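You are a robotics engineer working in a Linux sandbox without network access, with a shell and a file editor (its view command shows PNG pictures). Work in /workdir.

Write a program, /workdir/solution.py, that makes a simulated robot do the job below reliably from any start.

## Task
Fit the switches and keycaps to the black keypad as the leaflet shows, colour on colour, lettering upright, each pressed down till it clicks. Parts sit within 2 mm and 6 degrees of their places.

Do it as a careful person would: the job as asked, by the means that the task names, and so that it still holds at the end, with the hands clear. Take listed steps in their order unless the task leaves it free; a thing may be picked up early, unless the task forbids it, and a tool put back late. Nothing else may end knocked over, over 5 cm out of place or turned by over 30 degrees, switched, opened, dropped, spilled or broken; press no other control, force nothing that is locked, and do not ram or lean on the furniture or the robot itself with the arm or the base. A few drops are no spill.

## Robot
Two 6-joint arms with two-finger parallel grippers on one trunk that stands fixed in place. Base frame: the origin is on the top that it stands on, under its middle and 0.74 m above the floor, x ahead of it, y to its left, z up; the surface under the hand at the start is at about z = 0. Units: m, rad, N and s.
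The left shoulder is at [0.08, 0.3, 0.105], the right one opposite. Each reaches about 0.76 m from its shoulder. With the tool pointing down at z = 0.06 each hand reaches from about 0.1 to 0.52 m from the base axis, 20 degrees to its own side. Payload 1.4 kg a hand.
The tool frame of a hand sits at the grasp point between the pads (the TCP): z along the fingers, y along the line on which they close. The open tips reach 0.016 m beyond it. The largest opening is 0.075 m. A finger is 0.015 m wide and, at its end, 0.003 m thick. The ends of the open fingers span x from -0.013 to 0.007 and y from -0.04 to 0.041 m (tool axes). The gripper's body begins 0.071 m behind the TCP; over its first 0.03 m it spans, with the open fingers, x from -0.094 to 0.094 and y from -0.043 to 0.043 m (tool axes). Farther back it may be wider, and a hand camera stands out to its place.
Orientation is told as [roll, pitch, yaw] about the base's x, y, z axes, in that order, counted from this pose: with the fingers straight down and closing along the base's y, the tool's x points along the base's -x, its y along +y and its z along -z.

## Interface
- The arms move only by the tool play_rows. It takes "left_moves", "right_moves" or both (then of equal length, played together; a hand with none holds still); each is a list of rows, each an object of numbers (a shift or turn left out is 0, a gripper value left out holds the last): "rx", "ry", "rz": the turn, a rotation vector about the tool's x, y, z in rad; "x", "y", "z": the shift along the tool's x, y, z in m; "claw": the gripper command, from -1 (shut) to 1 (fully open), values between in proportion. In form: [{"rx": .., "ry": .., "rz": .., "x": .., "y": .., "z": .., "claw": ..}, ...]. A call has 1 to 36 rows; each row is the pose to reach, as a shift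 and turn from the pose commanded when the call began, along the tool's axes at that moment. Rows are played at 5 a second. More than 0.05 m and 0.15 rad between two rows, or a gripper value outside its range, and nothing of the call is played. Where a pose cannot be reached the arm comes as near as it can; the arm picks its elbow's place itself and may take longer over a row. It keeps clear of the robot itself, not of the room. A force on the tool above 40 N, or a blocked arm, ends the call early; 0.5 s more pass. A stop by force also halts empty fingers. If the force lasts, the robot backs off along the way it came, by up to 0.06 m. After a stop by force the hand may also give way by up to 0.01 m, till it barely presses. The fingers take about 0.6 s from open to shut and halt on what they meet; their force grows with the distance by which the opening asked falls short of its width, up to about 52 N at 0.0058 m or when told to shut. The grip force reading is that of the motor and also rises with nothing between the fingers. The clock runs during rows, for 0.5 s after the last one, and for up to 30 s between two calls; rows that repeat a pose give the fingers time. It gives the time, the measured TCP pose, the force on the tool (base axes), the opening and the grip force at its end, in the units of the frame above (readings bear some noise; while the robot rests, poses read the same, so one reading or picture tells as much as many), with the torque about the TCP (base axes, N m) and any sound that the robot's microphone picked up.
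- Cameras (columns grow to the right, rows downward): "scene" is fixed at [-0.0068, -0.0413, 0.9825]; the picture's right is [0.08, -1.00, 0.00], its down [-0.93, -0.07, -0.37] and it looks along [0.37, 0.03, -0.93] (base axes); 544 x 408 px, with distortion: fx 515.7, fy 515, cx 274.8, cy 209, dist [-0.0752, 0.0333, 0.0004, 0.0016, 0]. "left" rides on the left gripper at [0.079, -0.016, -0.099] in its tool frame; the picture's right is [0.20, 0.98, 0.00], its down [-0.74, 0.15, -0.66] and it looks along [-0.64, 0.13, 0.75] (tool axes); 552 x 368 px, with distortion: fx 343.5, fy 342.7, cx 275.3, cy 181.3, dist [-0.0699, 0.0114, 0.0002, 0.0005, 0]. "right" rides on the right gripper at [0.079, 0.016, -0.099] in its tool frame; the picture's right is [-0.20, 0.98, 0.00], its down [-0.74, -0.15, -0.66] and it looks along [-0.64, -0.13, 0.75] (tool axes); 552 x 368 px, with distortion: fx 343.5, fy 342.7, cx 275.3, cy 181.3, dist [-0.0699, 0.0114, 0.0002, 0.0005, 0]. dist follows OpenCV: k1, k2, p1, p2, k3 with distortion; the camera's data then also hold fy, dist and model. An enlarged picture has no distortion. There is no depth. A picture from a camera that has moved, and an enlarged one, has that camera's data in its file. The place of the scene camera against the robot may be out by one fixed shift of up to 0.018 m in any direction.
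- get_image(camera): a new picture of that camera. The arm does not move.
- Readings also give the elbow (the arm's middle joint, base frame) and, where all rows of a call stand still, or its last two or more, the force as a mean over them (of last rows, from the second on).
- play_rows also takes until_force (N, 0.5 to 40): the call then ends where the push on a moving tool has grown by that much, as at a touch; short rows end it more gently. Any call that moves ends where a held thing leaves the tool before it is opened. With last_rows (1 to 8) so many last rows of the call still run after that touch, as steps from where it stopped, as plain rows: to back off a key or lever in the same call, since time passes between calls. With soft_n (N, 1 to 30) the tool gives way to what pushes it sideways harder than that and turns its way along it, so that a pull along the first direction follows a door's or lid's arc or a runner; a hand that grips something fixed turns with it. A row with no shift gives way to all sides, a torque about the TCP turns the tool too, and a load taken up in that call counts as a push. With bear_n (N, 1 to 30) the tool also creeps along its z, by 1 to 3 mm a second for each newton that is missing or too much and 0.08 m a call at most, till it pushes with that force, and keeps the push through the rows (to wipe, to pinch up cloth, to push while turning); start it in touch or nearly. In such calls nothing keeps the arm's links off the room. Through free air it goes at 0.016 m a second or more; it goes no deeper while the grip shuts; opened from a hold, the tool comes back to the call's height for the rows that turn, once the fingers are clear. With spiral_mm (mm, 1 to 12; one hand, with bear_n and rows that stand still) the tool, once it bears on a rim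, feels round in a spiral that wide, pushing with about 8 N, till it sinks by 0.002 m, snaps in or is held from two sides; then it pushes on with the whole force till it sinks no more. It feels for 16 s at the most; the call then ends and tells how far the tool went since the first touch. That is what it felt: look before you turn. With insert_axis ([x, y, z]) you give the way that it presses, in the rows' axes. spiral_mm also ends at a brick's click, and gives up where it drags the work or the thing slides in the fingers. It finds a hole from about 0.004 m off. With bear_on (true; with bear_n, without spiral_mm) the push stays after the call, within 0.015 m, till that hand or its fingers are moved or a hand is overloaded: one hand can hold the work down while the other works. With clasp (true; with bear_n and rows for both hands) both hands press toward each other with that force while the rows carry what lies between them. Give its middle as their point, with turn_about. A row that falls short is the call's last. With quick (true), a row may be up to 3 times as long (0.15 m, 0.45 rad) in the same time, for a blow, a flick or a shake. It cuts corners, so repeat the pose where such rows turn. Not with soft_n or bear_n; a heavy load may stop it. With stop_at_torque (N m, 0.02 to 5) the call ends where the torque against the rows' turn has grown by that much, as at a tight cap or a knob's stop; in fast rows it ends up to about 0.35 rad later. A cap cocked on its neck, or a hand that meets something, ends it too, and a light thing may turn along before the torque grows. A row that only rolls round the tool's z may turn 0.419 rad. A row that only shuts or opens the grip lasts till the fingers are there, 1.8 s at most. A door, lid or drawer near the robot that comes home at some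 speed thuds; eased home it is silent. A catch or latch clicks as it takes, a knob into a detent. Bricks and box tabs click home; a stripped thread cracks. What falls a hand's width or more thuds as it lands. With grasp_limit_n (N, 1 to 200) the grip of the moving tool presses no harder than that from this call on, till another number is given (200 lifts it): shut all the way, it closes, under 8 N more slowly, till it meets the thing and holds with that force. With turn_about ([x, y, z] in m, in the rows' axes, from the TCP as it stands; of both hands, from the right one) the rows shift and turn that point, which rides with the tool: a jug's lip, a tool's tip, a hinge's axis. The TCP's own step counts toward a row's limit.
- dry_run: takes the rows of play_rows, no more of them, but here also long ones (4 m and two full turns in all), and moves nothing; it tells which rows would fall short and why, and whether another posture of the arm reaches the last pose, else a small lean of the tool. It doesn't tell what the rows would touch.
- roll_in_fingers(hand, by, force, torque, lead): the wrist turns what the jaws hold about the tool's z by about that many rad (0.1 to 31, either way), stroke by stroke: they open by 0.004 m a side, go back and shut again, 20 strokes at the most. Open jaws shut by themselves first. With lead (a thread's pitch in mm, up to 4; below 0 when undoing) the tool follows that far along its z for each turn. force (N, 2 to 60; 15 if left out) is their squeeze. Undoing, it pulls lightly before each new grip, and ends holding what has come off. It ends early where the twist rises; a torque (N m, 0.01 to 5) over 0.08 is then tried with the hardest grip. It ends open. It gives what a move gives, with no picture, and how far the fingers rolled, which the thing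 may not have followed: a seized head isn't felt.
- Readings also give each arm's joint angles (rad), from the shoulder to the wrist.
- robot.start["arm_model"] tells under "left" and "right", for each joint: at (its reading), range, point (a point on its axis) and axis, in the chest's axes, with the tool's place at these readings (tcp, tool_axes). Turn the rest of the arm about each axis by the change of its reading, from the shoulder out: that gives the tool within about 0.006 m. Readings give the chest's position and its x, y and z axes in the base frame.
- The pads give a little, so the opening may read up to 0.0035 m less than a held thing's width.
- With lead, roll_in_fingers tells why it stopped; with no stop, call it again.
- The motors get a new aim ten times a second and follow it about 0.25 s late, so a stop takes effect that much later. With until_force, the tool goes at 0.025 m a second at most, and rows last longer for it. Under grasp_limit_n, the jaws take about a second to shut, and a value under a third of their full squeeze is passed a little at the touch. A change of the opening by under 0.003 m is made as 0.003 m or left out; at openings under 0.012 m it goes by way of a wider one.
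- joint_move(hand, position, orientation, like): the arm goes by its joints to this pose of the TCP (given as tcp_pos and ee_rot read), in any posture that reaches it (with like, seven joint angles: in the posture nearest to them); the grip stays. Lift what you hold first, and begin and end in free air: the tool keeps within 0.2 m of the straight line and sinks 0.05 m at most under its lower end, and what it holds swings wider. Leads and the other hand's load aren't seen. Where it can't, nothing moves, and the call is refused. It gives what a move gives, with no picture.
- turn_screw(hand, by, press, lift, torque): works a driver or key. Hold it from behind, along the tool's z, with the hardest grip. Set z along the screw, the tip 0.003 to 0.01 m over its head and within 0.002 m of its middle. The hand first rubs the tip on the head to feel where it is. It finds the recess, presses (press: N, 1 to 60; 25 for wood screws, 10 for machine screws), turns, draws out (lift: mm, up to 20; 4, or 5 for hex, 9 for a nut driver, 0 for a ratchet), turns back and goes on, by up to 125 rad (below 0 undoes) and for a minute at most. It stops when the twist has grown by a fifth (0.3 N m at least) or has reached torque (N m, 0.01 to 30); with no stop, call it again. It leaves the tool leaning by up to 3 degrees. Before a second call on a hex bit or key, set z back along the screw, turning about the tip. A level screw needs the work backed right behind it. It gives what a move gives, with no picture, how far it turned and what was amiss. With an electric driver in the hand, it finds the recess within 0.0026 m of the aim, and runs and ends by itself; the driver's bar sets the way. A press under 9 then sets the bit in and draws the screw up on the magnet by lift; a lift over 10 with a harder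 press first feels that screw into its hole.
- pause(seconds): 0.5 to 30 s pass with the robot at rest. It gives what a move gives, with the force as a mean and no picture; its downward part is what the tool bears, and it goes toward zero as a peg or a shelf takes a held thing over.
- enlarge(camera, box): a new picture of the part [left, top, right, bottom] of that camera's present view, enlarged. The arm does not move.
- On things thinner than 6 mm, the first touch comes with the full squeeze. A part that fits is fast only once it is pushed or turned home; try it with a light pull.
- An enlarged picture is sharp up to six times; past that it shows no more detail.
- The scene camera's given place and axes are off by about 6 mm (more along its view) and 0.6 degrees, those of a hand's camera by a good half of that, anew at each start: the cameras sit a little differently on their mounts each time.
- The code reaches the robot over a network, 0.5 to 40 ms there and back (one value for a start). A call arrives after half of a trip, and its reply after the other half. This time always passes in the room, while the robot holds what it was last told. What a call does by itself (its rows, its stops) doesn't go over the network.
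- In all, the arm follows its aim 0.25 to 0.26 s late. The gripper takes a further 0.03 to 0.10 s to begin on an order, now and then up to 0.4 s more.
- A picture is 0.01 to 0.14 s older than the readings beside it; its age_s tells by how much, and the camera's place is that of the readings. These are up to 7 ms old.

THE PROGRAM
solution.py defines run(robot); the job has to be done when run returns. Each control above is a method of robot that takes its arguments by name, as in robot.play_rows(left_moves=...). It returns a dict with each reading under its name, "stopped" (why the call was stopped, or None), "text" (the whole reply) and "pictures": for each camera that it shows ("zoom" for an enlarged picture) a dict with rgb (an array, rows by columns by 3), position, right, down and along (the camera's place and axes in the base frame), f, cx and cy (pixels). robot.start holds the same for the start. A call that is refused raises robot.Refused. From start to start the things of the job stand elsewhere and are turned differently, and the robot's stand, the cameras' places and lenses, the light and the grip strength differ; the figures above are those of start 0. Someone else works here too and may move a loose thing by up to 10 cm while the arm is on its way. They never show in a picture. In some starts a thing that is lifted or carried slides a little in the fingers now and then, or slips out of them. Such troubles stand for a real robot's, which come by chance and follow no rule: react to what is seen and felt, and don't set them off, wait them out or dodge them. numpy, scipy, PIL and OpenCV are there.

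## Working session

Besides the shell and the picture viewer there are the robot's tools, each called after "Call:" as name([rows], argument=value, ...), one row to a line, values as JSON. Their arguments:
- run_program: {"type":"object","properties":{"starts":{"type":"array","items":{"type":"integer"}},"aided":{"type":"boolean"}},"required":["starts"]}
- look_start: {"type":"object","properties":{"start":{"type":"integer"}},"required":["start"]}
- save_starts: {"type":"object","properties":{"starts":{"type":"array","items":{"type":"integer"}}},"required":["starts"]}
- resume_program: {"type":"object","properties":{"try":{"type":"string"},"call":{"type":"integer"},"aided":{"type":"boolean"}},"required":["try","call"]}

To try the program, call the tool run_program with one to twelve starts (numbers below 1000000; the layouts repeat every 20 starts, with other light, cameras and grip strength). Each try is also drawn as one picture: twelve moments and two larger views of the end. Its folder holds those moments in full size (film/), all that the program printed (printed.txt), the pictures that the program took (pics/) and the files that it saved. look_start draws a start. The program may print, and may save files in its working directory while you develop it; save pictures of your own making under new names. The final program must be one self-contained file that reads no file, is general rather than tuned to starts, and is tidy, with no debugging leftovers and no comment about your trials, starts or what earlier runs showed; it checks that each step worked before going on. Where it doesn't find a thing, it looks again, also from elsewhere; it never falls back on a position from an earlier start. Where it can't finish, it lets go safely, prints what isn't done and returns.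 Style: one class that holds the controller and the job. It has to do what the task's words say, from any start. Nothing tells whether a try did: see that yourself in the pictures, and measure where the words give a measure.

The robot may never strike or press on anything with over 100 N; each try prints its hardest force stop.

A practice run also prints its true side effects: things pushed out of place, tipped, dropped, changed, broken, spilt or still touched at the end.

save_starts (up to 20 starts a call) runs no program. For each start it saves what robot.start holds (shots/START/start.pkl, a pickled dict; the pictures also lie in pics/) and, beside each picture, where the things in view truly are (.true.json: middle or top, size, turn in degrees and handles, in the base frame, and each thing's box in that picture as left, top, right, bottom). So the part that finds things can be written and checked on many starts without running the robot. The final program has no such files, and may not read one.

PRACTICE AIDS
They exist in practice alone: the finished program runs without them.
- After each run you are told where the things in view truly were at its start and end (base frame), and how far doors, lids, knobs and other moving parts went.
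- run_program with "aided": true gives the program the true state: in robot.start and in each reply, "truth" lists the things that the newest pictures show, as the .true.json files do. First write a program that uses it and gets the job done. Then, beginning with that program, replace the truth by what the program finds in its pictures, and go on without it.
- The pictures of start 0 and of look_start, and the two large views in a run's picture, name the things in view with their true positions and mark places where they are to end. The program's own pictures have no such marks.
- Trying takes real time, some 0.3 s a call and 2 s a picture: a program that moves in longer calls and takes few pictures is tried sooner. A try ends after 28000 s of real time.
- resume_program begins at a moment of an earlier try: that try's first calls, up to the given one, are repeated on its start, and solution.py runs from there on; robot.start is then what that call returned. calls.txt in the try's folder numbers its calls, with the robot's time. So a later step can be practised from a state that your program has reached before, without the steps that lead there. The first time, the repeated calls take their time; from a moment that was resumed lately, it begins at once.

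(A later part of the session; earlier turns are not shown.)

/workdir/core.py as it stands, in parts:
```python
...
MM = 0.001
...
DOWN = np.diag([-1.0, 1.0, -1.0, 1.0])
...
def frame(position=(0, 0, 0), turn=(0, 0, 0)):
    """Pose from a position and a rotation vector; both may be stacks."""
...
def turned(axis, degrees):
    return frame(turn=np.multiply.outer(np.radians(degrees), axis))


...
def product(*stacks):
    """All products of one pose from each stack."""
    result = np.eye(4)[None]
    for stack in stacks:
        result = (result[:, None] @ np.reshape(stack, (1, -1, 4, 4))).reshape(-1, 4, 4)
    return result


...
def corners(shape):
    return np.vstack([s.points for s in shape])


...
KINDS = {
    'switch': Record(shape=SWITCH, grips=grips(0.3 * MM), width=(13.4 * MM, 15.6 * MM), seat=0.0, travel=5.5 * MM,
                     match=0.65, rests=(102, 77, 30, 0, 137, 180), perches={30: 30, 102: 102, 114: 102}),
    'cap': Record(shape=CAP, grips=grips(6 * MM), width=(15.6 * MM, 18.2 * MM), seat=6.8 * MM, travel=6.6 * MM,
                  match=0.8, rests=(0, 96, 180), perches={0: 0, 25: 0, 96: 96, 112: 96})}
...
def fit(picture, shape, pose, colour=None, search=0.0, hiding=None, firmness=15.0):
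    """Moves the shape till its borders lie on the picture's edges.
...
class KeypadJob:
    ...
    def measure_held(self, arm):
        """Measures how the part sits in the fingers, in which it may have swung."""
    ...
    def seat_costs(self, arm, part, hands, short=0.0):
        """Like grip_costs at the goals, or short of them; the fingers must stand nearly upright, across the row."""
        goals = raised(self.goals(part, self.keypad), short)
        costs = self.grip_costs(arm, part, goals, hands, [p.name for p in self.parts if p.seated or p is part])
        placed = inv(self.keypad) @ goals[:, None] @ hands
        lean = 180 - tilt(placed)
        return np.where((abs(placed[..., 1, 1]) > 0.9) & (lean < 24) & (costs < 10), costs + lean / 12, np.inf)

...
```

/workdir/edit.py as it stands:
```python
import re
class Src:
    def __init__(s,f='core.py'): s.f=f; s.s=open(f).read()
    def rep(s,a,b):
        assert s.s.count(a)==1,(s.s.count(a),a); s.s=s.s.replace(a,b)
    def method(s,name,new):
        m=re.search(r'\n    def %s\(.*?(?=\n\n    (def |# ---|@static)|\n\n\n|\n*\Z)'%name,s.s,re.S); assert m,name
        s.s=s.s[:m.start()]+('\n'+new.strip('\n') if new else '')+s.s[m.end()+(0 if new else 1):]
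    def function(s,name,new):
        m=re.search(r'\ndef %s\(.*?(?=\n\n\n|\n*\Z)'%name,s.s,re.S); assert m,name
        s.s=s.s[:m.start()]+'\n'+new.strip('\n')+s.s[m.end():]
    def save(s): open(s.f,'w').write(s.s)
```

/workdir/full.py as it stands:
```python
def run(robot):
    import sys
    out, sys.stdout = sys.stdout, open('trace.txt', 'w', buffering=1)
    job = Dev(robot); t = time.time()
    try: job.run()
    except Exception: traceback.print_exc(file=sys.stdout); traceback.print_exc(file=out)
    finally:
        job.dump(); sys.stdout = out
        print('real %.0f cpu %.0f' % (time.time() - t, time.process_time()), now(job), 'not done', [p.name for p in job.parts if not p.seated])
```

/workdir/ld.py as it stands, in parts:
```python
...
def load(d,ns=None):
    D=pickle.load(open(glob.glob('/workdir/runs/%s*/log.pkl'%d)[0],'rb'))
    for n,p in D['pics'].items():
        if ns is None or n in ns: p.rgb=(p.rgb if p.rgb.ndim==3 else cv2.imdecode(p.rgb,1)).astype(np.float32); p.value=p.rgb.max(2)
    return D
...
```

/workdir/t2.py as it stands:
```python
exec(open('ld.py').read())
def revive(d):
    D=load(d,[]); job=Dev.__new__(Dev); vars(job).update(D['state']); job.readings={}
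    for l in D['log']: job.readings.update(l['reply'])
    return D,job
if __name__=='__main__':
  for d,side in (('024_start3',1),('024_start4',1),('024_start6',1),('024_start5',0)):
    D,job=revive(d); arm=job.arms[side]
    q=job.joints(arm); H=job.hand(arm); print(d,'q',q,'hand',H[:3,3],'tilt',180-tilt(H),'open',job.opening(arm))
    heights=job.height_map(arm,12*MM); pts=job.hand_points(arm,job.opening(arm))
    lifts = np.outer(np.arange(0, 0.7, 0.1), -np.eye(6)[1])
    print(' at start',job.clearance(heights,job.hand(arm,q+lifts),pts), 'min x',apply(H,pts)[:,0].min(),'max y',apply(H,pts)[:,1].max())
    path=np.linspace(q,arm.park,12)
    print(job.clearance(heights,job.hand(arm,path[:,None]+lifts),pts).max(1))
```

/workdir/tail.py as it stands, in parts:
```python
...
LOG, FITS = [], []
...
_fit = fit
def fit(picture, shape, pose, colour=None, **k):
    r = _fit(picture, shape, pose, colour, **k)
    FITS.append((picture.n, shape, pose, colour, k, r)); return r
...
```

Call:
run_program(starts=[1,3,4,5,6,8,9,10,11,12], aided=true)

```text
start 1: the program ran to its end; ended at 210 s after 103 calls; force stops 0; side effects: pad red switch is still touched; picture: runs/025_start1/film.png
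truly, at the start (base frame, m): red key switch middle [0.352, 0.054, 0.013], turned -60.0 degrees; red keycap middle [0.412, -0.203, 0.012], turned 70.0 degrees; yellow key switch middle [0.397, 0.227, 0.013], turned 156.0 degrees; yellow keycap middle [0.318, -0.277, 0.012], turned -40.0 degrees; green key switch middle [0.298, 0.132, 0.013], turned -105.0 degrees; green keycap middle [0.402, -0.07, 0.012], turned -67.0 degrees; blue key switch middle [0.426, 0.144, 0.013], turned -22.0 degrees; blue keycap middle [0.34, 0.018, 0.012], turned -93.0 degrees; orange key switch middle [0.373, -0.213, 0.013], turned 69.0 degrees; keypad case middle [0.295, -0.08, 0.022], turned -90.0 degrees; grey job board middle [0.305, -0.08, 0.008], turned -90.0 degrees; keypad leaflet middle [0.58, -0.08, 0.133], turned -90.0 degrees
truly, at the end (base frame, m): red key switch middle [0.349, 0.051, 0.031], turned -56.0 degrees; red keycap middle [0.412, -0.203, 0.012], turned 70.0 degrees; yellow key switch middle [0.397, 0.227, 0.013], turned 156.0 degrees; green key switch middle [0.298, 0.132, 0.013], turned -105.0 degrees; blue key switch middle [0.426, 0.144, 0.013], turned -22.0 degrees; blue keycap middle [0.34, 0.018, 0.012], turned -92.0 degrees; orange keycap middle [0.312, -0.394, 0.012], turned -40.0 degrees; grey job board middle [0.305, -0.08, 0.008], turned -90.0 degrees; keypad case middle [0.295, -0.08, 0.022], turned -90.0 degrees; keypad leaflet middle [0.58, -0.08, 0.133], turned -90.0 degrees
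Traceback (most recent call last):
  File "solution.py", line 1299, in run
    try: job.run()
         ~~~~~~~^^
  File "solution.py", line 1221, in run
    self.fit_part(part)
    ~~~~~~~~~~~~~^^^^^^
  File "solution.py", line 1207, in fit_part
    self.attempt(self.advance, part)
    ~~~~~~~~~~~~^^^^^^^^^^^^^^^^^^^^
  File "solution.py", line 1170, in attempt
    step(*arguments)
    ~~~~^^^^^^^^^^^^
  File "solution.py", line 1195, in advance
    self.pick_up(part)
    ~~~~~~~~~~~~^^^^^^
  File "solution.py", line 1032, in pick_up
    self.measure_held(arm)
    ~~~~~~~~~~~~~~~~~^^^^^
  File "solution.py", line 1271, in wrapped
    n = len(LOG); r = plain(self, *a, **k); print(now(self), name, after(self, r, len(LOG) - n, *a)); return r
                      ~~~~~^^^^^^^^^^^^^^^
  File "solution.py", line 904, in measure_held
    results.append(fit(picture, shape, hand @ turned(Y, lean) @ arm.held, part.colour, 0.005, hiding))
                   ~~~^^^^^^^^^^^^^^^^^^^^^^^^^^^^^^^^^^^^^^^^^^^^^^^^^^^^^^^^^^^^^^^^^^^^^^^^^^^^^^^
TypeError: fit() takes from 3 to 4 positional arguments but 6 were given
real 201 cpu 30  210s #103 not done ['red switch', 'yellow switch', 'green switch', 'blue switch', 'orange switch', 'red cap', 'yellow cap', 'green cap', 'blue cap', 'orange cap']

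start 3: the program ran to its end; ended at 216 s after 109 calls; force stops 0; side effects: pad red switch is still touched; picture: runs/025_start3/film.png
truly, at the start (base frame, m): red key switch middle [0.354, -0.167, 0.013], turned -43.0 degrees; red keycap middle [0.385, -0.334, 0.012], turned 41.0 degrees; yellow key switch middle [0.303, 0.167, 0.013], turned -30.0 degrees; yellow keycap middle [0.363, -0.069, 0.012], turned 12.0 degrees; green key switch middle [0.39, -0.235, 0.013], turned -152.0 degrees; green keycap middle [0.399, -0.091, 0.012], turned -144.0 degrees; blue key switch middle [0.297, -0.243, 0.013], turned 92.0 degrees; blue keycap middle [0.414, -0.29, 0.012], turned -67.0 degrees; orange key switch middle [0.31, -0.017, 0.013], turned -39.0 degrees; orange keycap middle [0.422, -0.359, 0.012], turned -11.0 degrees; keypad case middle [0.295, -0.13, 0.022], turned -90.0 degrees; grey job board middle [0.305, -0.13, 0.008], turned -90.0 degrees; keypad leaflet middle [0.58, -0.13, 0.133], turned -90.0 degrees
truly, at the end (base frame, m): red key switch middle [0.351, -0.167, 0.036], turned -41.0 degrees; red keycap middle [0.385, -0.334, 0.012], turned 41.0 degrees; yellow key switch middle [0.303, 0.167, 0.013], turned -30.0 degrees; yellow keycap middle [0.363, -0.069, 0.012], turned 12.0 degrees; green key switch middle [0.39, -0.235, 0.013], turned -152.0 degrees; green keycap middle [0.399, -0.091, 0.012], turned -144.0 degrees; blue key switch middle [0.297, -0.243, 0.013], turned 92.0 degrees; blue keycap middle [0.414, -0.29, 0.012], turned -67.0 degrees; orange key switch middle [0.31, -0.017, 0.013], turned -39.0 degrees; orange keycap middle [0.422, -0.359, 0.012], turned -11.0 degrees; keypad case middle [0.295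, -0.13, 0.022], turned -90.0 degrees; grey job board middle [0.305, -0.13, 0.008], turned -90.0 degrees; keypad leaflet middle [0.58, -0.13, 0.133], turned -90.0 degrees
Traceback (most recent call last):
  File "solution.py", line 1299, in run
    try: job.run()
         ~~~~~~~^^
  File "solution.py", line 1221, in run
    self.fit_part(part)
    ~~~~~~~~~~~~~^^^^^^
  File "solution.py", line 1207, in fit_part
    self.attempt(self.advance, part)
    ~~~~~~~~~~~~^^^^^^^^^^^^^^^^^^^^
  File "solution.py", line 1170, in attempt
    step(*arguments)
    ~~~~^^^^^^^^^^^^
  File "solution.py", line 1195, in advance
    self.pick_up(part)
    ~~~~~~~~~~~~^^^^^^
  File "solution.py", line 1032, in pick_up
    self.measure_held(arm)
    ~~~~~~~~~~~~~~~~~^^^^^
  File "solution.py", line 1271, in wrapped
    n = len(LOG); r = plain(self, *a, **k); print(now(self), name, after(self, r, len(LOG) - n, *a)); return r
                      ~~~~~^^^^^^^^^^^^^^^
  File "solution.py", line 904, in measure_held
    results.append(fit(picture, shape, hand @ turned(Y, lean) @ arm.held, part.colour, 0.005, hiding))
                   ~~~^^^^^^^^^^^^^^^^^^^^^^^^^^^^^^^^^^^^^^^^^^^^^^^^^^^^^^^^^^^^^^^^^^^^^^^^^^^^^^^
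TypeError: fit() takes from 3 to 4 positional arguments but 6 were given
real 197 cpu 29  216s #109 not done ['red switch', 'yellow switch', 'green switch', 'blue switch', 'orange switch', 'red cap', 'yellow cap', 'green cap', 'blue cap', 'orange cap']

start 4: the program ran to its end; ended at 205 s after 102 calls; force stops 0; side effects: pad red switch is still touched; picture: runs/025_start4/film.png
truly, at the start (base frame, m): red key switch middle [0.388, -0.001, 0.013], turned 130.0 degrees; red keycap middle [0.364, -0.338, 0.012], turned 92.0 degrees; yellow key switch middle [0.329, 0.158, 0.013], turned -126.0 degrees; yellow keycap middle [0.426, -0.139, 0.012], turned 48.0 degrees; green key switch middle [0.385, -0.131, 0.013], turned -101.0 degrees; green keycap middle [0.314, -0.386, 0.012], turned -42.0 degrees; blue key switch middle [0.366, 0.039, 0.013], turned 15.0 degrees; blue keycap middle [0.383, -0.401, 0.012], turned 142.0 degrees; orange key switch middle [0.357, -0.086, 0.013], turned -3.0 degrees; orange keycap middle [0.374, -0.513, 0.012], turned 90.0 degrees; keypad case middle [0.295, -0.18, 0.022], turned -90.0 degrees; grey job board middle [0.305, -0.18, 0.008], turned -90.0 degrees; keypad leaflet middle [0.58, -0.17, 0.133], turned -89.0 degrees
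truly, at the end (base frame, m): red key switch middle [0.387, 0.0, 0.034], turned 134.0 degrees; red keycap middle [0.364, -0.338, 0.012], turned 92.0 degrees; yellow key switch middle [0.329, 0.158, 0.013], turned -126.0 degrees; yellow keycap middle [0.426, -0.139, 0.012], turned 48.0 degrees; green key switch middle [0.385, -0.131, 0.013], turned -101.0 degrees; green keycap middle [0.314, -0.386, 0.012], turned -42.0 degrees; blue key switch middle [0.366, 0.039, 0.013], turned 15.0 degrees; blue keycap middle [0.383, -0.401, 0.012], turned 142.0 degrees; orange key switch middle [0.357, -0.086, 0.013], turned -3.0 degrees; orange keycap middle [0.374, -0.513, 0.012], turned 90.0 degrees; grey job board middle [0.305, -0.18, 0.008], turned -90.0 degrees; keypad case middle [0.295, -0.18, 0.022], turned -90.0 degrees; keypad leaflet middle [0.58, -0.17, 0.133], turned -89.0 degrees
Traceback (most recent call last):
  File "solution.py", line 1299, in run
    try: job.run()
         ~~~~~~~^^
  File "solution.py", line 1221, in run
    self.fit_part(part)
    ~~~~~~~~~~~~~^^^^^^
  File "solution.py", line 1207, in fit_part
    self.attempt(self.advance, part)
    ~~~~~~~~~~~~^^^^^^^^^^^^^^^^^^^^
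  File "solution.py", line 1170, in attempt
    step(*arguments)
    ~~~~^^^^^^^^^^^^
  File "solution.py", line 1195, in advance
    self.pick_up(part)
    ~~~~~~~~~~~~^^^^^^
  File "solution.py", line 1032, in pick_up
    self.measure_held(arm)
    ~~~~~~~~~~~~~~~~~^^^^^
  File "solution.py", line 1271, in wrapped
    n = len(LOG); r = plain(self, *a, **k); print(now(self), name, after(self, r, len(LOG) - n, *a)); return r
                      ~~~~~^^^^^^^^^^^^^^^
  File "solution.py", line 904, in measure_held
    results.append(fit(picture, shape, hand @ turned(Y, lean) @ arm.held, part.colour, 0.005, hiding))
                   ~~~^^^^^^^^^^^^^^^^^^^^^^^^^^^^^^^^^^^^^^^^^^^^^^^^^^^^^^^^^^^^^^^^^^^^^^^^^^^^^^^
TypeError: fit() takes from 3 to 4 positional arguments but 6 were given
real 188 cpu 28  205s #102 not done ['red switch', 'yellow switch', 'green switch', 'blue switch', 'orange switch', 'red cap', 'yellow cap', 'green cap', 'blue cap', 'orange cap']

start 5: the program ran to its end; ended at 202 s after 99 calls; force stops 0; side effects: pad red switch is still touched; picture: runs/025_start5/film.png
truly, at the start (base frame, m): red key switch middle [0.36, -0.028, 0.013], turned -166.0 degrees; red keycap middle [0.43, -0.096, 0.012], turned -49.0 degrees; yellow key switch middle [0.358, 0.111, 0.014], turned -2.0 degrees; yellow keycap middle [0.443, -0.306, 0.012], turned -73.0 degrees; green key switch middle [0.349, 0.028, 0.013], turned 168.0 degrees; green keycap middle [0.409, -0.143, 0.012], turned 113.0 degrees; blue key switch middle [0.44, 0.064, 0.013], turned 108.0 degrees; blue keycap middle [0.371, -0.318, 0.012], turned 131.0 degrees; orange key switch middle [0.319, -0.021, 0.013], turned -172.0 degrees; orange keycap middle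 [0.333, -0.467, 0.012], turned 36.0 degrees; keypad case middle [0.345, -0.13, 0.022], turned -90.0 degrees; grey job board middle [0.355, -0.13, 0.008], turned -90.0 degrees; keypad leaflet middle [0.63, -0.127, 0.133], turned -89.0 degrees
truly, at the end (base frame, m): red key switch middle [0.361, -0.029, 0.034], turned -169.0 degrees; red keycap middle [0.43, -0.096, 0.012], turned -49.0 degrees; yellow key switch middle [0.358, 0.111, 0.014], turned -2.0 degrees; yellow keycap middle [0.443, -0.306, 0.012], turned -73.0 degrees; green key switch middle [0.349, 0.028, 0.013], turned 168.0 degrees; green keycap middle [0.409, -0.143, 0.012], turned 113.0 degrees; blue key switch middle [0.44, 0.064, 0.013], turned 108.0 degrees; blue keycap middle [0.371, -0.318, 0.012], turned 131.0 degrees; orange key switch middle [0.319, -0.021, 0.013], turned -172.0 degrees; orange keycap middle [0.333, -0.467, 0.012], turned 36.0 degrees; keypad case middle [0.345, -0.13, 0.022], turned -90.0 degrees; grey job board middle [0.355, -0.13, 0.008], turned -90.0 degrees; keypad leaflet middle [0.63, -0.127, 0.133], turned -89.0 degrees
Traceback (most recent call last):
  File "solution.py", line 1299, in run
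    try: job.run()
         ~~~~~~~^^
  File "solution.py", line 1221, in run
    self.fit_part(part)
    ~~~~~~~~~~~~~^^^^^^
  File "solution.py", line 1207, in fit_part
    self.attempt(self.advance, part)
    ~~~~~~~~~~~~^^^^^^^^^^^^^^^^^^^^
  File "solution.py", line 1170, in attempt
    step(*arguments)
    ~~~~^^^^^^^^^^^^
  File "solution.py", line 1195, in advance
    self.pick_up(part)
    ~~~~~~~~~~~~^^^^^^
  File "solution.py", line 1032, in pick_up
    self.measure_held(arm)
    ~~~~~~~~~~~~~~~~~^^^^^
  File "solution.py", line 1271, in wrapped
    n = len(LOG); r = plain(self, *a, **k); print(now(self), name, after(self, r, len(LOG) - n, *a)); return r
                      ~~~~~^^^^^^^^^^^^^^^
  File "solution.py", line 904, in measure_held
    results.append(fit(picture, shape, hand @ turned(Y, lean) @ arm.held, part.colour, 0.005, hiding))
                   ~~~^^^^^^^^^^^^^^^^^^^^^^^^^^^^^^^^^^^^^^^^^^^^^^^^^^^^^^^^^^^^^^^^^^^^^^^^^^^^^^^
TypeError: fit() takes from 3 to 4 positional arguments but 6 were given
real 174 cpu 29  202s #99  not done ['red switch', 'yellow switch', 'green switch', 'blue switch', 'orange switch', 'red cap', 'yellow cap', 'green cap', 'blue cap', 'orange cap']

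start 6: the program ran to its end; ended at 227 s after 119 calls; force stops 0; side effects: pad red switch is still touched; picture: runs/025_start6/film.png
truly, at the start (base frame, m): red key switch middle [0.28, 0.168, 0.013], turned -15.0 degrees; red keycap middle [0.316, -0.129, 0.012], turned -131.0 degrees; yellow key switch middle [0.4, 0.245, 0.013], turned 89.0 degrees; yellow keycap middle [0.328, -0.237, 0.012], turned 107.0 degrees; green key switch middle [0.384, -0.139, 0.013], turned -91.0 degrees; green keycap middle [0.418, -0.114, 0.012], turned -145.0 degrees; blue key switch middle [0.395, 0.117, 0.013], turned 110.0 degrees; blue keycap middle [0.285, -0.166, 0.012], turned 16.0 degrees; orange key switch middle [0.412, 0.0, 0.013], turned 46.0 degrees; orange keycap middle [0.394, -0.306, 0.012], turned 149.0 degrees; keypad case middle [0.295, -0.03, 0.022], turned -90.0 degrees; grey job board middle [0.305, -0.03, 0.008], turned -90.0 degrees; keypad leaflet middle [0.58, -0.03, 0.133], turned -90.0 degrees
truly, at the end (base frame, m): red key switch middle [0.353, 0.131, 0.035], turned -34.0 degrees; red keycap middle [0.316, -0.129, 0.012], turned -131.0 degrees; yellow key switch middle [0.4, 0.245, 0.013], turned 89.0 degrees; yellow keycap middle [0.328, -0.237, 0.012], turned 107.0 degrees; green key switch middle [0.384, -0.139, 0.013], turned -91.0 degrees; green keycap middle [0.418, -0.114, 0.012], turned -144.0 degrees; blue key switch middle [0.395, 0.117, 0.013], turned 110.0 degrees; blue keycap middle [0.285, -0.166, 0.012], turned 17.0 degrees; orange key switch middle [0.412, 0.0, 0.013], turned 46.0 degrees; orange keycap middle [0.394, -0.306, 0.012], turned 149.0 degrees; grey job board middle [0.305, -0.03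, 0.008], turned -90.0 degrees; keypad case middle [0.295, -0.03, 0.022], turned -90.0 degrees; keypad leaflet middle [0.58, -0.03, 0.133], turned -90.0 degrees
Traceback (most recent call last):
  File "solution.py", line 1299, in run
    try: job.run()
         ~~~~~~~^^
  File "solution.py", line 1221, in run
    self.fit_part(part)
    ~~~~~~~~~~~~~^^^^^^
  File "solution.py", line 1207, in fit_part
    self.attempt(self.advance, part)
    ~~~~~~~~~~~~^^^^^^^^^^^^^^^^^^^^
  File "solution.py", line 1170, in attempt
    step(*arguments)
    ~~~~^^^^^^^^^^^^
  File "solution.py", line 1195, in advance
    self.pick_up(part)
    ~~~~~~~~~~~~^^^^^^
  File "solution.py", line 1032, in pick_up
    self.measure_held(arm)
    ~~~~~~~~~~~~~~~~~^^^^^
  File "solution.py", line 1271, in wrapped
    n = len(LOG); r = plain(self, *a, **k); print(now(self), name, after(self, r, len(LOG) - n, *a)); return r
                      ~~~~~^^^^^^^^^^^^^^^
  File "solution.py", line 904, in measure_held
    results.append(fit(picture, shape, hand @ turned(Y, lean) @ arm.held, part.colour, 0.005, hiding))
                   ~~~^^^^^^^^^^^^^^^^^^^^^^^^^^^^^^^^^^^^^^^^^^^^^^^^^^^^^^^^^^^^^^^^^^^^^^^^^^^^^^^
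TypeError: fit() takes from 3 to 4 positional arguments but 6 were given
real 216 cpu 31  227s #119 not done ['red switch', 'yellow switch', 'green switch', 'blue switch', 'orange switch', 'red cap', 'yellow cap', 'green cap', 'blue cap', 'orange cap']

start 8: the program ran to its end; ended at 217 s after 113 calls; force stops 0; side effects: pad red switch is still touched; picture: runs/025_start8/film.png
truly, at the start (base frame, m): red key switch middle [0.437, -0.111, 0.013], turned -169.0 degrees; red keycap middle [0.467, -0.354, 0.012], turned 172.0 degrees; yellow key switch middle [0.422, 0.153, 0.013], turned -34.0 degrees; yellow keycap middle [0.397, -0.242, 0.012], turned -10.0 degrees; green key switch middle [0.464, -0.18, 0.013], turned 36.0 degrees; green keycap middle [0.421, -0.31, 0.012], turned 80.0 degrees; blue key switch middle [0.441, 0.044, 0.013], turned -143.0 degrees; blue keycap middle [0.469, -0.22, 0.012], turned 161.0 degrees; orange key switch middle [0.442, 0.011, 0.013], turned -63.0 degrees; orange keycap middle [0.343, -0.407, 0.012], turned 143.0 degrees; keypad case middle [0.345, -0.13, 0.022], turned -90.0 degrees; grey job board middle [0.355, -0.13, 0.008], turned -90.0 degrees; keypad leaflet middle [0.629, -0.116, 0.133], turned -90.0 degrees
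truly, at the end (base frame, m): red key switch middle [0.437, -0.109, 0.036], turned -167.0 degrees; red keycap middle [0.467, -0.354, 0.012], turned 172.0 degrees; yellow key switch middle [0.422, 0.153, 0.013], turned -34.0 degrees; yellow keycap middle [0.397, -0.242, 0.012], turned -10.0 degrees; green key switch middle [0.464, -0.18, 0.013], turned 36.0 degrees; green keycap middle [0.421, -0.31, 0.012], turned 80.0 degrees; blue key switch middle [0.441, 0.044, 0.013], turned -143.0 degrees; blue keycap middle [0.469, -0.22, 0.012], turned 161.0 degrees; orange key switch middle [0.442, 0.011, 0.013], turned -63.0 degrees; orange keycap middle [0.343, -0.407, 0.012], turned 143.0 degrees; grey job board middle [0.355, -0.13, 0.008], turned -90.0 degrees; keypad case middle [0.345, -0.13, 0.022], turned -90.0 degrees; keypad leaflet middle [0.629, -0.116, 0.133], turned -90.0 degrees
Traceback (most recent call last):
  File "solution.py", line 1299, in run
    try: job.run()
         ~~~~~~~^^
  File "solution.py", line 1221, in run
    self.fit_part(part)
    ~~~~~~~~~~~~~^^^^^^
  File "solution.py", line 1207, in fit_part
    self.attempt(self.advance, part)
    ~~~~~~~~~~~~^^^^^^^^^^^^^^^^^^^^
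  File "solution.py", line 1170, in attempt
    step(*arguments)
    ~~~~^^^^^^^^^^^^
  File "solution.py", line 1195, in advance
    self.pick_up(part)
    ~~~~~~~~~~~~^^^^^^
  File "solution.py", line 1032, in pick_up
    self.measure_held(arm)
    ~~~~~~~~~~~~~~~~~^^^^^
  File "solution.py", line 1271, in wrapped
    n = len(LOG); r = plain(self, *a, **k); print(now(self), name, after(self, r, len(LOG) - n, *a)); return r
                      ~~~~~^^^^^^^^^^^^^^^
  File "solution.py", line 904, in measure_held
    results.append(fit(picture, shape, hand @ turned(Y, lean) @ arm.held, part.colour, 0.005, hiding))
                   ~~~^^^^^^^^^^^^^^^^^^^^^^^^^^^^^^^^^^^^^^^^^^^^^^^^^^^^^^^^^^^^^^^^^^^^^^^^^^^^^^^
TypeError: fit() takes from 3 to 4 positional arguments but 6 were given
real 194 cpu 29  217s #113 not done ['red switch', 'yellow switch', 'green switch', 'blue switch', 'orange switch', 'red cap', 'yellow cap', 'green cap', 'blue cap', 'orange cap']

start 9: the program ran to its end; ended at 205 s after 104 calls; force stops 0; side effects: pad red switch is still touched; picture: runs/025_start9/film.png
truly, at the start (base frame, m): red key switch middle [0.455, -0.134, 0.013], turned -118.0 degrees; red keycap middle [0.418, -0.224, 0.012], turned 144.0 degrees; yellow key switch middle [0.446, 0.157, 0.013], turned -140.0 degrees; yellow keycap middle [0.477, -0.271, 0.012], turned -72.0 degrees; green key switch middle [0.318, 0.042, 0.013], turned -1.0 degrees; green keycap middle [0.344, -0.271, 0.012], turned -29.0 degrees; blue key switch middle [0.399, -0.183, 0.013], turned 11.0 degrees; blue keycap middle [0.415, -0.267, 0.012], turned 143.0 degrees; orange key switch middle [0.478, -0.101, 0.013], turned -69.0 degrees; orange keycap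 middle [0.398, -0.347, 0.012], turned -95.0 degrees; keypad case middle [0.345, -0.08, 0.022], turned -90.0 degrees; grey job board middle [0.355, -0.08, 0.008], turned -90.0 degrees; keypad leaflet middle [0.63, -0.08, 0.133], turned -90.0 degrees
truly, at the end (base frame, m): red key switch middle [0.454, -0.135, 0.034], turned -116.0 degrees; red keycap middle [0.418, -0.224, 0.012], turned 144.0 degrees; yellow key switch middle [0.446, 0.157, 0.013], turned -140.0 degrees; green key switch middle [0.318, 0.042, 0.013], turned -1.0 degrees; green keycap middle [0.344, -0.271, 0.012], turned -29.0 degrees; blue key switch middle [0.399, -0.183, 0.013], turned 11.0 degrees; orange key switch middle [0.478, -0.101, 0.013], turned -69.0 degrees; grey job board middle [0.355, -0.08, 0.008], turned -90.0 degrees; keypad case middle [0.345, -0.08, 0.022], turned -90.0 degrees; keypad leaflet middle [0.63, -0.08, 0.133], turned -90.0 degrees
Traceback (most recent call last):
  File "solution.py", line 1299, in run
    try: job.run()
         ~~~~~~~^^
  File "solution.py", line 1221, in run
    self.fit_part(part)
    ~~~~~~~~~~~~~^^^^^^
  File "solution.py", line 1207, in fit_part
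    self.attempt(self.advance, part)
    ~~~~~~~~~~~~^^^^^^^^^^^^^^^^^^^^
  File "solution.py", line 1170, in attempt
    step(*arguments)
    ~~~~^^^^^^^^^^^^
  File "solution.py", line 1195, in advance
    self.pick_up(part)
    ~~~~~~~~~~~~^^^^^^
  File "solution.py", line 1032, in pick_up
    self.measure_held(arm)
    ~~~~~~~~~~~~~~~~~^^^^^
  File "solution.py", line 1271, in wrapped
    n = len(LOG); r = plain(self, *a, **k); print(now(self), name, after(self, r, len(LOG) - n, *a)); return r
                      ~~~~~^^^^^^^^^^^^^^^
  File "solution.py", line 904, in measure_held
    results.append(fit(picture, shape, hand @ turned(Y, lean) @ arm.held, part.colour, 0.005, hiding))
                   ~~~^^^^^^^^^^^^^^^^^^^^^^^^^^^^^^^^^^^^^^^^^^^^^^^^^^^^^^^^^^^^^^^^^^^^^^^^^^^^^^^
TypeError: fit() takes from 3 to 4 positional arguments but 6 were given
real 187 cpu 29  205s #104 not done ['red switch', 'yellow switch', 'green switch', 'blue switch', 'orange switch', 'red cap', 'yellow cap', 'green cap', 'blue cap', 'orange cap']

start 10: the program ran to its end; ended at 196 s after 101 calls; force stops 0; side effects: pad red switch is still touched; picture: runs/025_start10/film.png
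truly, at the start (base frame, m): red key switch middle [0.39, -0.072, 0.013], turned 107.0 degrees; red keycap middle [0.374, -0.348, 0.012], turned 49.0 degrees; yellow keycap middle [0.33, -0.445, 0.012], turned 24.0 degrees; green key switch middle [0.377, -0.109, 0.013], turned 50.0 degrees; green keycap middle [0.29, -0.129, 0.012], turned -63.0 degrees; blue key switch middle [0.281, -0.332, 0.013], turned 169.0 degrees; blue keycap middle [0.394, -0.184, 0.012], turned 78.0 degrees; orange key switch middle [0.38, -0.3, 0.013], turned -24.0 degrees; orange keycap middle [0.293, -0.54, 0.012], turned -175.0 degrees; keypad case middle [0.295, -0.23, 0.022], turned -90.0 degrees; grey job board middle [0.305, -0.23, 0.008], turned -90.0 degrees; keypad leaflet middle [0.58, -0.23, 0.133], turned -90.0 degrees
truly, at the end (base frame, m): red key switch middle [0.391, -0.07, 0.032], turned 102.0 degrees; red keycap middle [0.374, -0.348, 0.012], turned 49.0 degrees; yellow key switch middle [0.289, 0.073, 0.013], turned -153.0 degrees; yellow keycap middle [0.33, -0.445, 0.012], turned 24.0 degrees; green key switch middle [0.377, -0.109, 0.013], turned 50.0 degrees; green keycap middle [0.29, -0.129, 0.012], turned -63.0 degrees; blue key switch middle [0.281, -0.332, 0.013], turned 169.0 degrees; blue keycap middle [0.394, -0.184, 0.012], turned 78.0 degrees; orange key switch middle [0.38, -0.3, 0.013], turned -24.0 degrees; orange keycap middle [0.293, -0.54, 0.012], turned -175.0 degrees; keypad case middle [0.295, -0.23, 0.022], turned -90.0 degrees; grey job board middle [0.305, -0.23, 0.008], turned -90.0 degrees; keypad leaflet middle [0.58, -0.23, 0.133], turned -90.0 degrees
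Traceback (most recent call last):
  File "solution.py", line 1299, in run
    try: job.run()
         ~~~~~~~^^
  File "solution.py", line 1221, in run
    self.fit_part(part)
    ~~~~~~~~~~~~~^^^^^^
  File "solution.py", line 1207, in fit_part
    self.attempt(self.advance, part)
    ~~~~~~~~~~~~^^^^^^^^^^^^^^^^^^^^
  File "solution.py", line 1170, in attempt
    step(*arguments)
    ~~~~^^^^^^^^^^^^
  File "solution.py", line 1195, in advance
    self.pick_up(part)
    ~~~~~~~~~~~~^^^^^^
  File "solution.py", line 1032, in pick_up
    self.measure_held(arm)
    ~~~~~~~~~~~~~~~~~^^^^^
  File "solution.py", line 1271, in wrapped
    n = len(LOG); r = plain(self, *a, **k); print(now(self), name, after(self, r, len(LOG) - n, *a)); return r
                      ~~~~~^^^^^^^^^^^^^^^
  File "solution.py", line 904, in measure_held
    results.append(fit(picture, shape, hand @ turned(Y, lean) @ arm.held, part.colour, 0.005, hiding))
                   ~~~^^^^^^^^^^^^^^^^^^^^^^^^^^^^^^^^^^^^^^^^^^^^^^^^^^^^^^^^^^^^^^^^^^^^^^^^^^^^^^^
TypeError: fit() takes from 3 to 4 positional arguments but 6 were given
real 187 cpu 28  196s #101 not done ['red switch', 'yellow switch', 'green switch', 'blue switch', 'orange switch', 'red cap', 'yellow cap', 'green cap', 'blue cap', 'orange cap']

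start 11: the program ran to its end; ended at 204 s after 110 calls; force stops 0; side effects: pad red switch is still touched; picture: runs/025_start11/film.png
truly, at the start (base frame, m): red key switch middle [0.464, 0.128, 0.013], turned -94.0 degrees; red keycap middle [0.441, -0.092, 0.012], turned -60.0 degrees; yellow key switch middle [0.389, 0.31, 0.013], turned -132.0 degrees; yellow keycap middle [0.406, -0.232, 0.012], turned 179.0 degrees; green key switch middle [0.42, -0.005, 0.013], turned -173.0 degrees; green keycap middle [0.475, 0.073, 0.012], turned -114.0 degrees; blue key switch middle [0.328, -0.213, 0.013], turned -32.0 degrees; blue keycap middle [0.48, 0.003, 0.012], turned 45.0 degrees; orange key switch middle [0.433, 0.027, 0.013], turned -45.0 degrees; orange keycap middle [0.35, -0.338, 0.012], turned 129.0 degrees; keypad case middle [0.345, -0.03, 0.022], turned -90.0 degrees; grey job board middle [0.355, -0.03, 0.008], turned -90.0 degrees; keypad leaflet middle [0.63, -0.03, 0.133], turned -90.0 degrees
truly, at the end (base frame, m): red key switch middle [0.466, 0.135, 0.042], turned 93.0 degrees; yellow key switch middle [0.389, 0.31, 0.013], turned -132.0 degrees; yellow keycap middle [0.406, -0.232, 0.012], turned 179.0 degrees; green key switch middle [0.42, -0.005, 0.013], turned -173.0 degrees; green keycap middle [0.475, 0.073, 0.012], turned -114.0 degrees; orange key switch middle [0.433, 0.027, 0.013], turned -45.0 degrees; orange keycap middle [0.35, -0.338, 0.012], turned 129.0 degrees; grey job board middle [0.355, -0.03, 0.008], turned -90.0 degrees; keypad case middle [0.345, -0.03, 0.022], turned -90.0 degrees; keypad leaflet middle [0.63, -0.03, 0.133], turned -90.0 degrees
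Traceback (most recent call last):
  File "solution.py", line 1299, in run
    try: job.run()
         ~~~~~~~^^
  File "solution.py", line 1221, in run
    self.fit_part(part)
    ~~~~~~~~~~~~~^^^^^^
  File "solution.py", line 1207, in fit_part
    self.attempt(self.advance, part)
    ~~~~~~~~~~~~^^^^^^^^^^^^^^^^^^^^
  File "solution.py", line 1170, in attempt
    step(*arguments)
    ~~~~^^^^^^^^^^^^
  File "solution.py", line 1195, in advance
    self.pick_up(part)
    ~~~~~~~~~~~~^^^^^^
  File "solution.py", line 1032, in pick_up
    self.measure_held(arm)
    ~~~~~~~~~~~~~~~~~^^^^^
  File "solution.py", line 1271, in wrapped
    n = len(LOG); r = plain(self, *a, **k); print(now(self), name, after(self, r, len(LOG) - n, *a)); return r
                      ~~~~~^^^^^^^^^^^^^^^
  File "solution.py", line 904, in measure_held
    results.append(fit(picture, shape, hand @ turned(Y, lean) @ arm.held, part.colour, 0.005, hiding))
                   ~~~^^^^^^^^^^^^^^^^^^^^^^^^^^^^^^^^^^^^^^^^^^^^^^^^^^^^^^^^^^^^^^^^^^^^^^^^^^^^^^^
TypeError: fit() takes from 3 to 4 positional arguments but 6 were given
real 179 cpu 28  204s #110 not done ['red switch', 'yellow switch', 'green switch', 'blue switch', 'orange switch', 'red cap', 'yellow cap', 'green cap', 'blue cap', 'orange cap']

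start 12: the program ran to its end; ended at 222 s after 105 calls; force stops 0; side effects: pad red switch is still touched; picture: runs/025_start12/film.png
truly, at the start (base frame, m): red key switch middle [0.457, -0.064, 0.013], turned -59.0 degrees; red keycap middle [0.404, -0.395, 0.012], turned 94.0 degrees; yellow key switch middle [0.391, 0.073, 0.013], turned -98.0 degrees; yellow keycap middle [0.358, -0.436, 0.012], turned -81.0 degrees; green key switch middle [0.452, -0.309, 0.013], turned 125.0 degrees; green keycap middle [0.472, -0.262, 0.012], turned 49.0 degrees; blue key switch middle [0.328, -0.384, 0.013], turned 126.0 degrees; blue keycap middle [0.413, -0.45, 0.012], turned 32.0 degrees; orange key switch middle [0.321, -0.085, 0.013], turned 166.0 degrees; orange keycap middle [0.415, -0.507, 0.012], turned 149.0 degrees; keypad case middle [0.345, -0.23, 0.022], turned -90.0 degrees; grey job board middle [0.355, -0.23, 0.008], turned -90.0 degrees; keypad leaflet middle [0.63, -0.23, 0.133], turned -90.0 degrees
truly, at the end (base frame, m): red key switch middle [0.458, -0.065, 0.038], turned -60.0 degrees; red keycap middle [0.404, -0.395, 0.012], turned 94.0 degrees; yellow key switch middle [0.391, 0.073, 0.013], turned -98.0 degrees; yellow keycap middle [0.358, -0.436, 0.012], turned -81.0 degrees; green key switch middle [0.452, -0.309, 0.013], turned 125.0 degrees; green keycap middle [0.472, -0.262, 0.012], turned 49.0 degrees; blue key switch middle [0.328, -0.384, 0.013], turned 126.0 degrees; blue keycap middle [0.413, -0.45, 0.012], turned 32.0 degrees; orange key switch middle [0.321, -0.085, 0.013], turned 166.0 degrees; orange keycap middle [0.415, -0.507, 0.012], turned 149.0 degrees; grey job board middle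 [0.355, -0.23, 0.008], turned -90.0 degrees; keypad case middle [0.345, -0.23, 0.022], turned -90.0 degrees; keypad leaflet middle [0.63, -0.23, 0.133], turned -90.0 degrees
Traceback (most recent call last):
  File "solution.py", line 1299, in run
    try: job.run()
         ~~~~~~~^^
  File "solution.py", line 1221, in run
    self.fit_part(part)
    ~~~~~~~~~~~~~^^^^^^
  File "solution.py", line 1207, in fit_part
    self.attempt(self.advance, part)
    ~~~~~~~~~~~~^^^^^^^^^^^^^^^^^^^^
  File "solution.py", line 1170, in attempt
    step(*arguments)
    ~~~~^^^^^^^^^^^^
  File "solution.py", line 1195, in advance
    self.pick_up(part)
    ~~~~~~~~~~~~^^^^^^
  File "solution.py", line 1032, in pick_up
    self.measure_held(arm)
    ~~~~~~~~~~~~~~~~~^^^^^
  File "solution.py", line 1271, in wrapped
    n = len(LOG); r = plain(self, *a, **k); print(now(self), name, after(self, r, len(LOG) - n, *a)); return r
                      ~~~~~^^^^^^^^^^^^^^^
  File "solution.py", line 904, in measure_held
    results.append(fit(picture, shape, hand @ turned(Y, lean) @ arm.held, part.colour, 0.005, hiding))
                   ~~~^^^^^^^^^^^^^^^^^^^^^^^^^^^^^^^^^^^^^^^^^^^^^^^^^^^^^^^^^^^^^^^^^^^^^^^^^^^^^^^
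TypeError: fit() takes from 3 to 4 positional arguments but 6 were given
real 209 cpu 30  222s #105 not done ['red switch', 'yellow switch', 'green switch', 'blue switch', 'orange switch', 'red cap', 'yellow cap', 'green cap', 'blue cap', 'orange cap']
```

```bash
cd /workdir && python3 - <<'EOF'
exec(open('edit.py').read())
T=Src('tail.py')
T.rep("def fit(picture, shape, pose, colour=None, **k):\n","def fit(picture, shape, pose, colour=None, *a, **k):\n    k.update(zip(('search', 'hiding'), a))\n")
T.save()
F=Src('full.py'); F.rep("except Exception: traceback.print_exc(file=sys.stdout); traceback.print_exc(file=out)","except Exception as e: traceback.print_exc(file=sys.stdout); print('CRASH', repr(e), file=out)")
F.rep("[p.name for p in job.parts if not p.seated]","sum(not p.seated for p in job.parts)"); F.save()
EOF
cat core.py tail.py full.py > solution.py; python3 -m pyflakes core.py 2>&1 | head; cat > t5.py <<'EOF'
exec(open('t2.py').read().split("if __name__")[0])
D,job=revive('025_start1'); arm=[a for a in job.arms if a.part][0]; n=max(D['pics']); p=load('025_start1',[n])['pics'][n]
job.picture=lambda *a:p; LOG.append(dict(reply={})); p.n=1
job.measure_held(arm); print(arm.sure, job.seat_costs(arm,arm.part,inv(arm.held)[None],short=2*MM).ravel())
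for part in job.parts[::5]:
    top = corners(KINDS[part.kind].shape)[:, 2].max()
    hands = product(frame(top * Z), turned(Z, [0, 180]), turned(Y, np.arange(-20, 21, 5)), DOWN)
    print(np.array([job.seat_costs(a, part, hands)[0] for a in job.arms]))
EOF
python3 t5.py; rm -rf runs/025_start*/pics runs/025_start*/film; df -h /workdir | tail -1; du -sh runs
```

```text
python3.13: No module named pyflakes
 222s #1   measure_held at [-1.8 -0.  -1.2] lean 64 side 0.2 open 14.8 score 0.76 fits 2 
True [inf inf inf inf]
[[ inf 2.63 1.5  0.42 0.   0.42 0.85 1.28 1.73 1.73 1.28 0.85 0.42 0.   0.42 0.85 1.28 1.73]
 [ inf  inf  inf  inf  inf  inf  inf  inf  inf  inf  inf  inf  inf  inf  inf  inf  inf  inf]]
[[ inf 2.63 1.5  0.42 0.   0.42 0.85 1.28 1.73 1.73 1.28 0.85 0.42 0.   0.42 0.85 1.28 1.93]
 [ inf  inf  inf  inf  inf  inf  inf  inf  inf  inf  inf  inf  inf  inf  inf  inf  inf  inf]]
/dev/vda        252G  2.7G   79G   4% /
1.2G	runs
```

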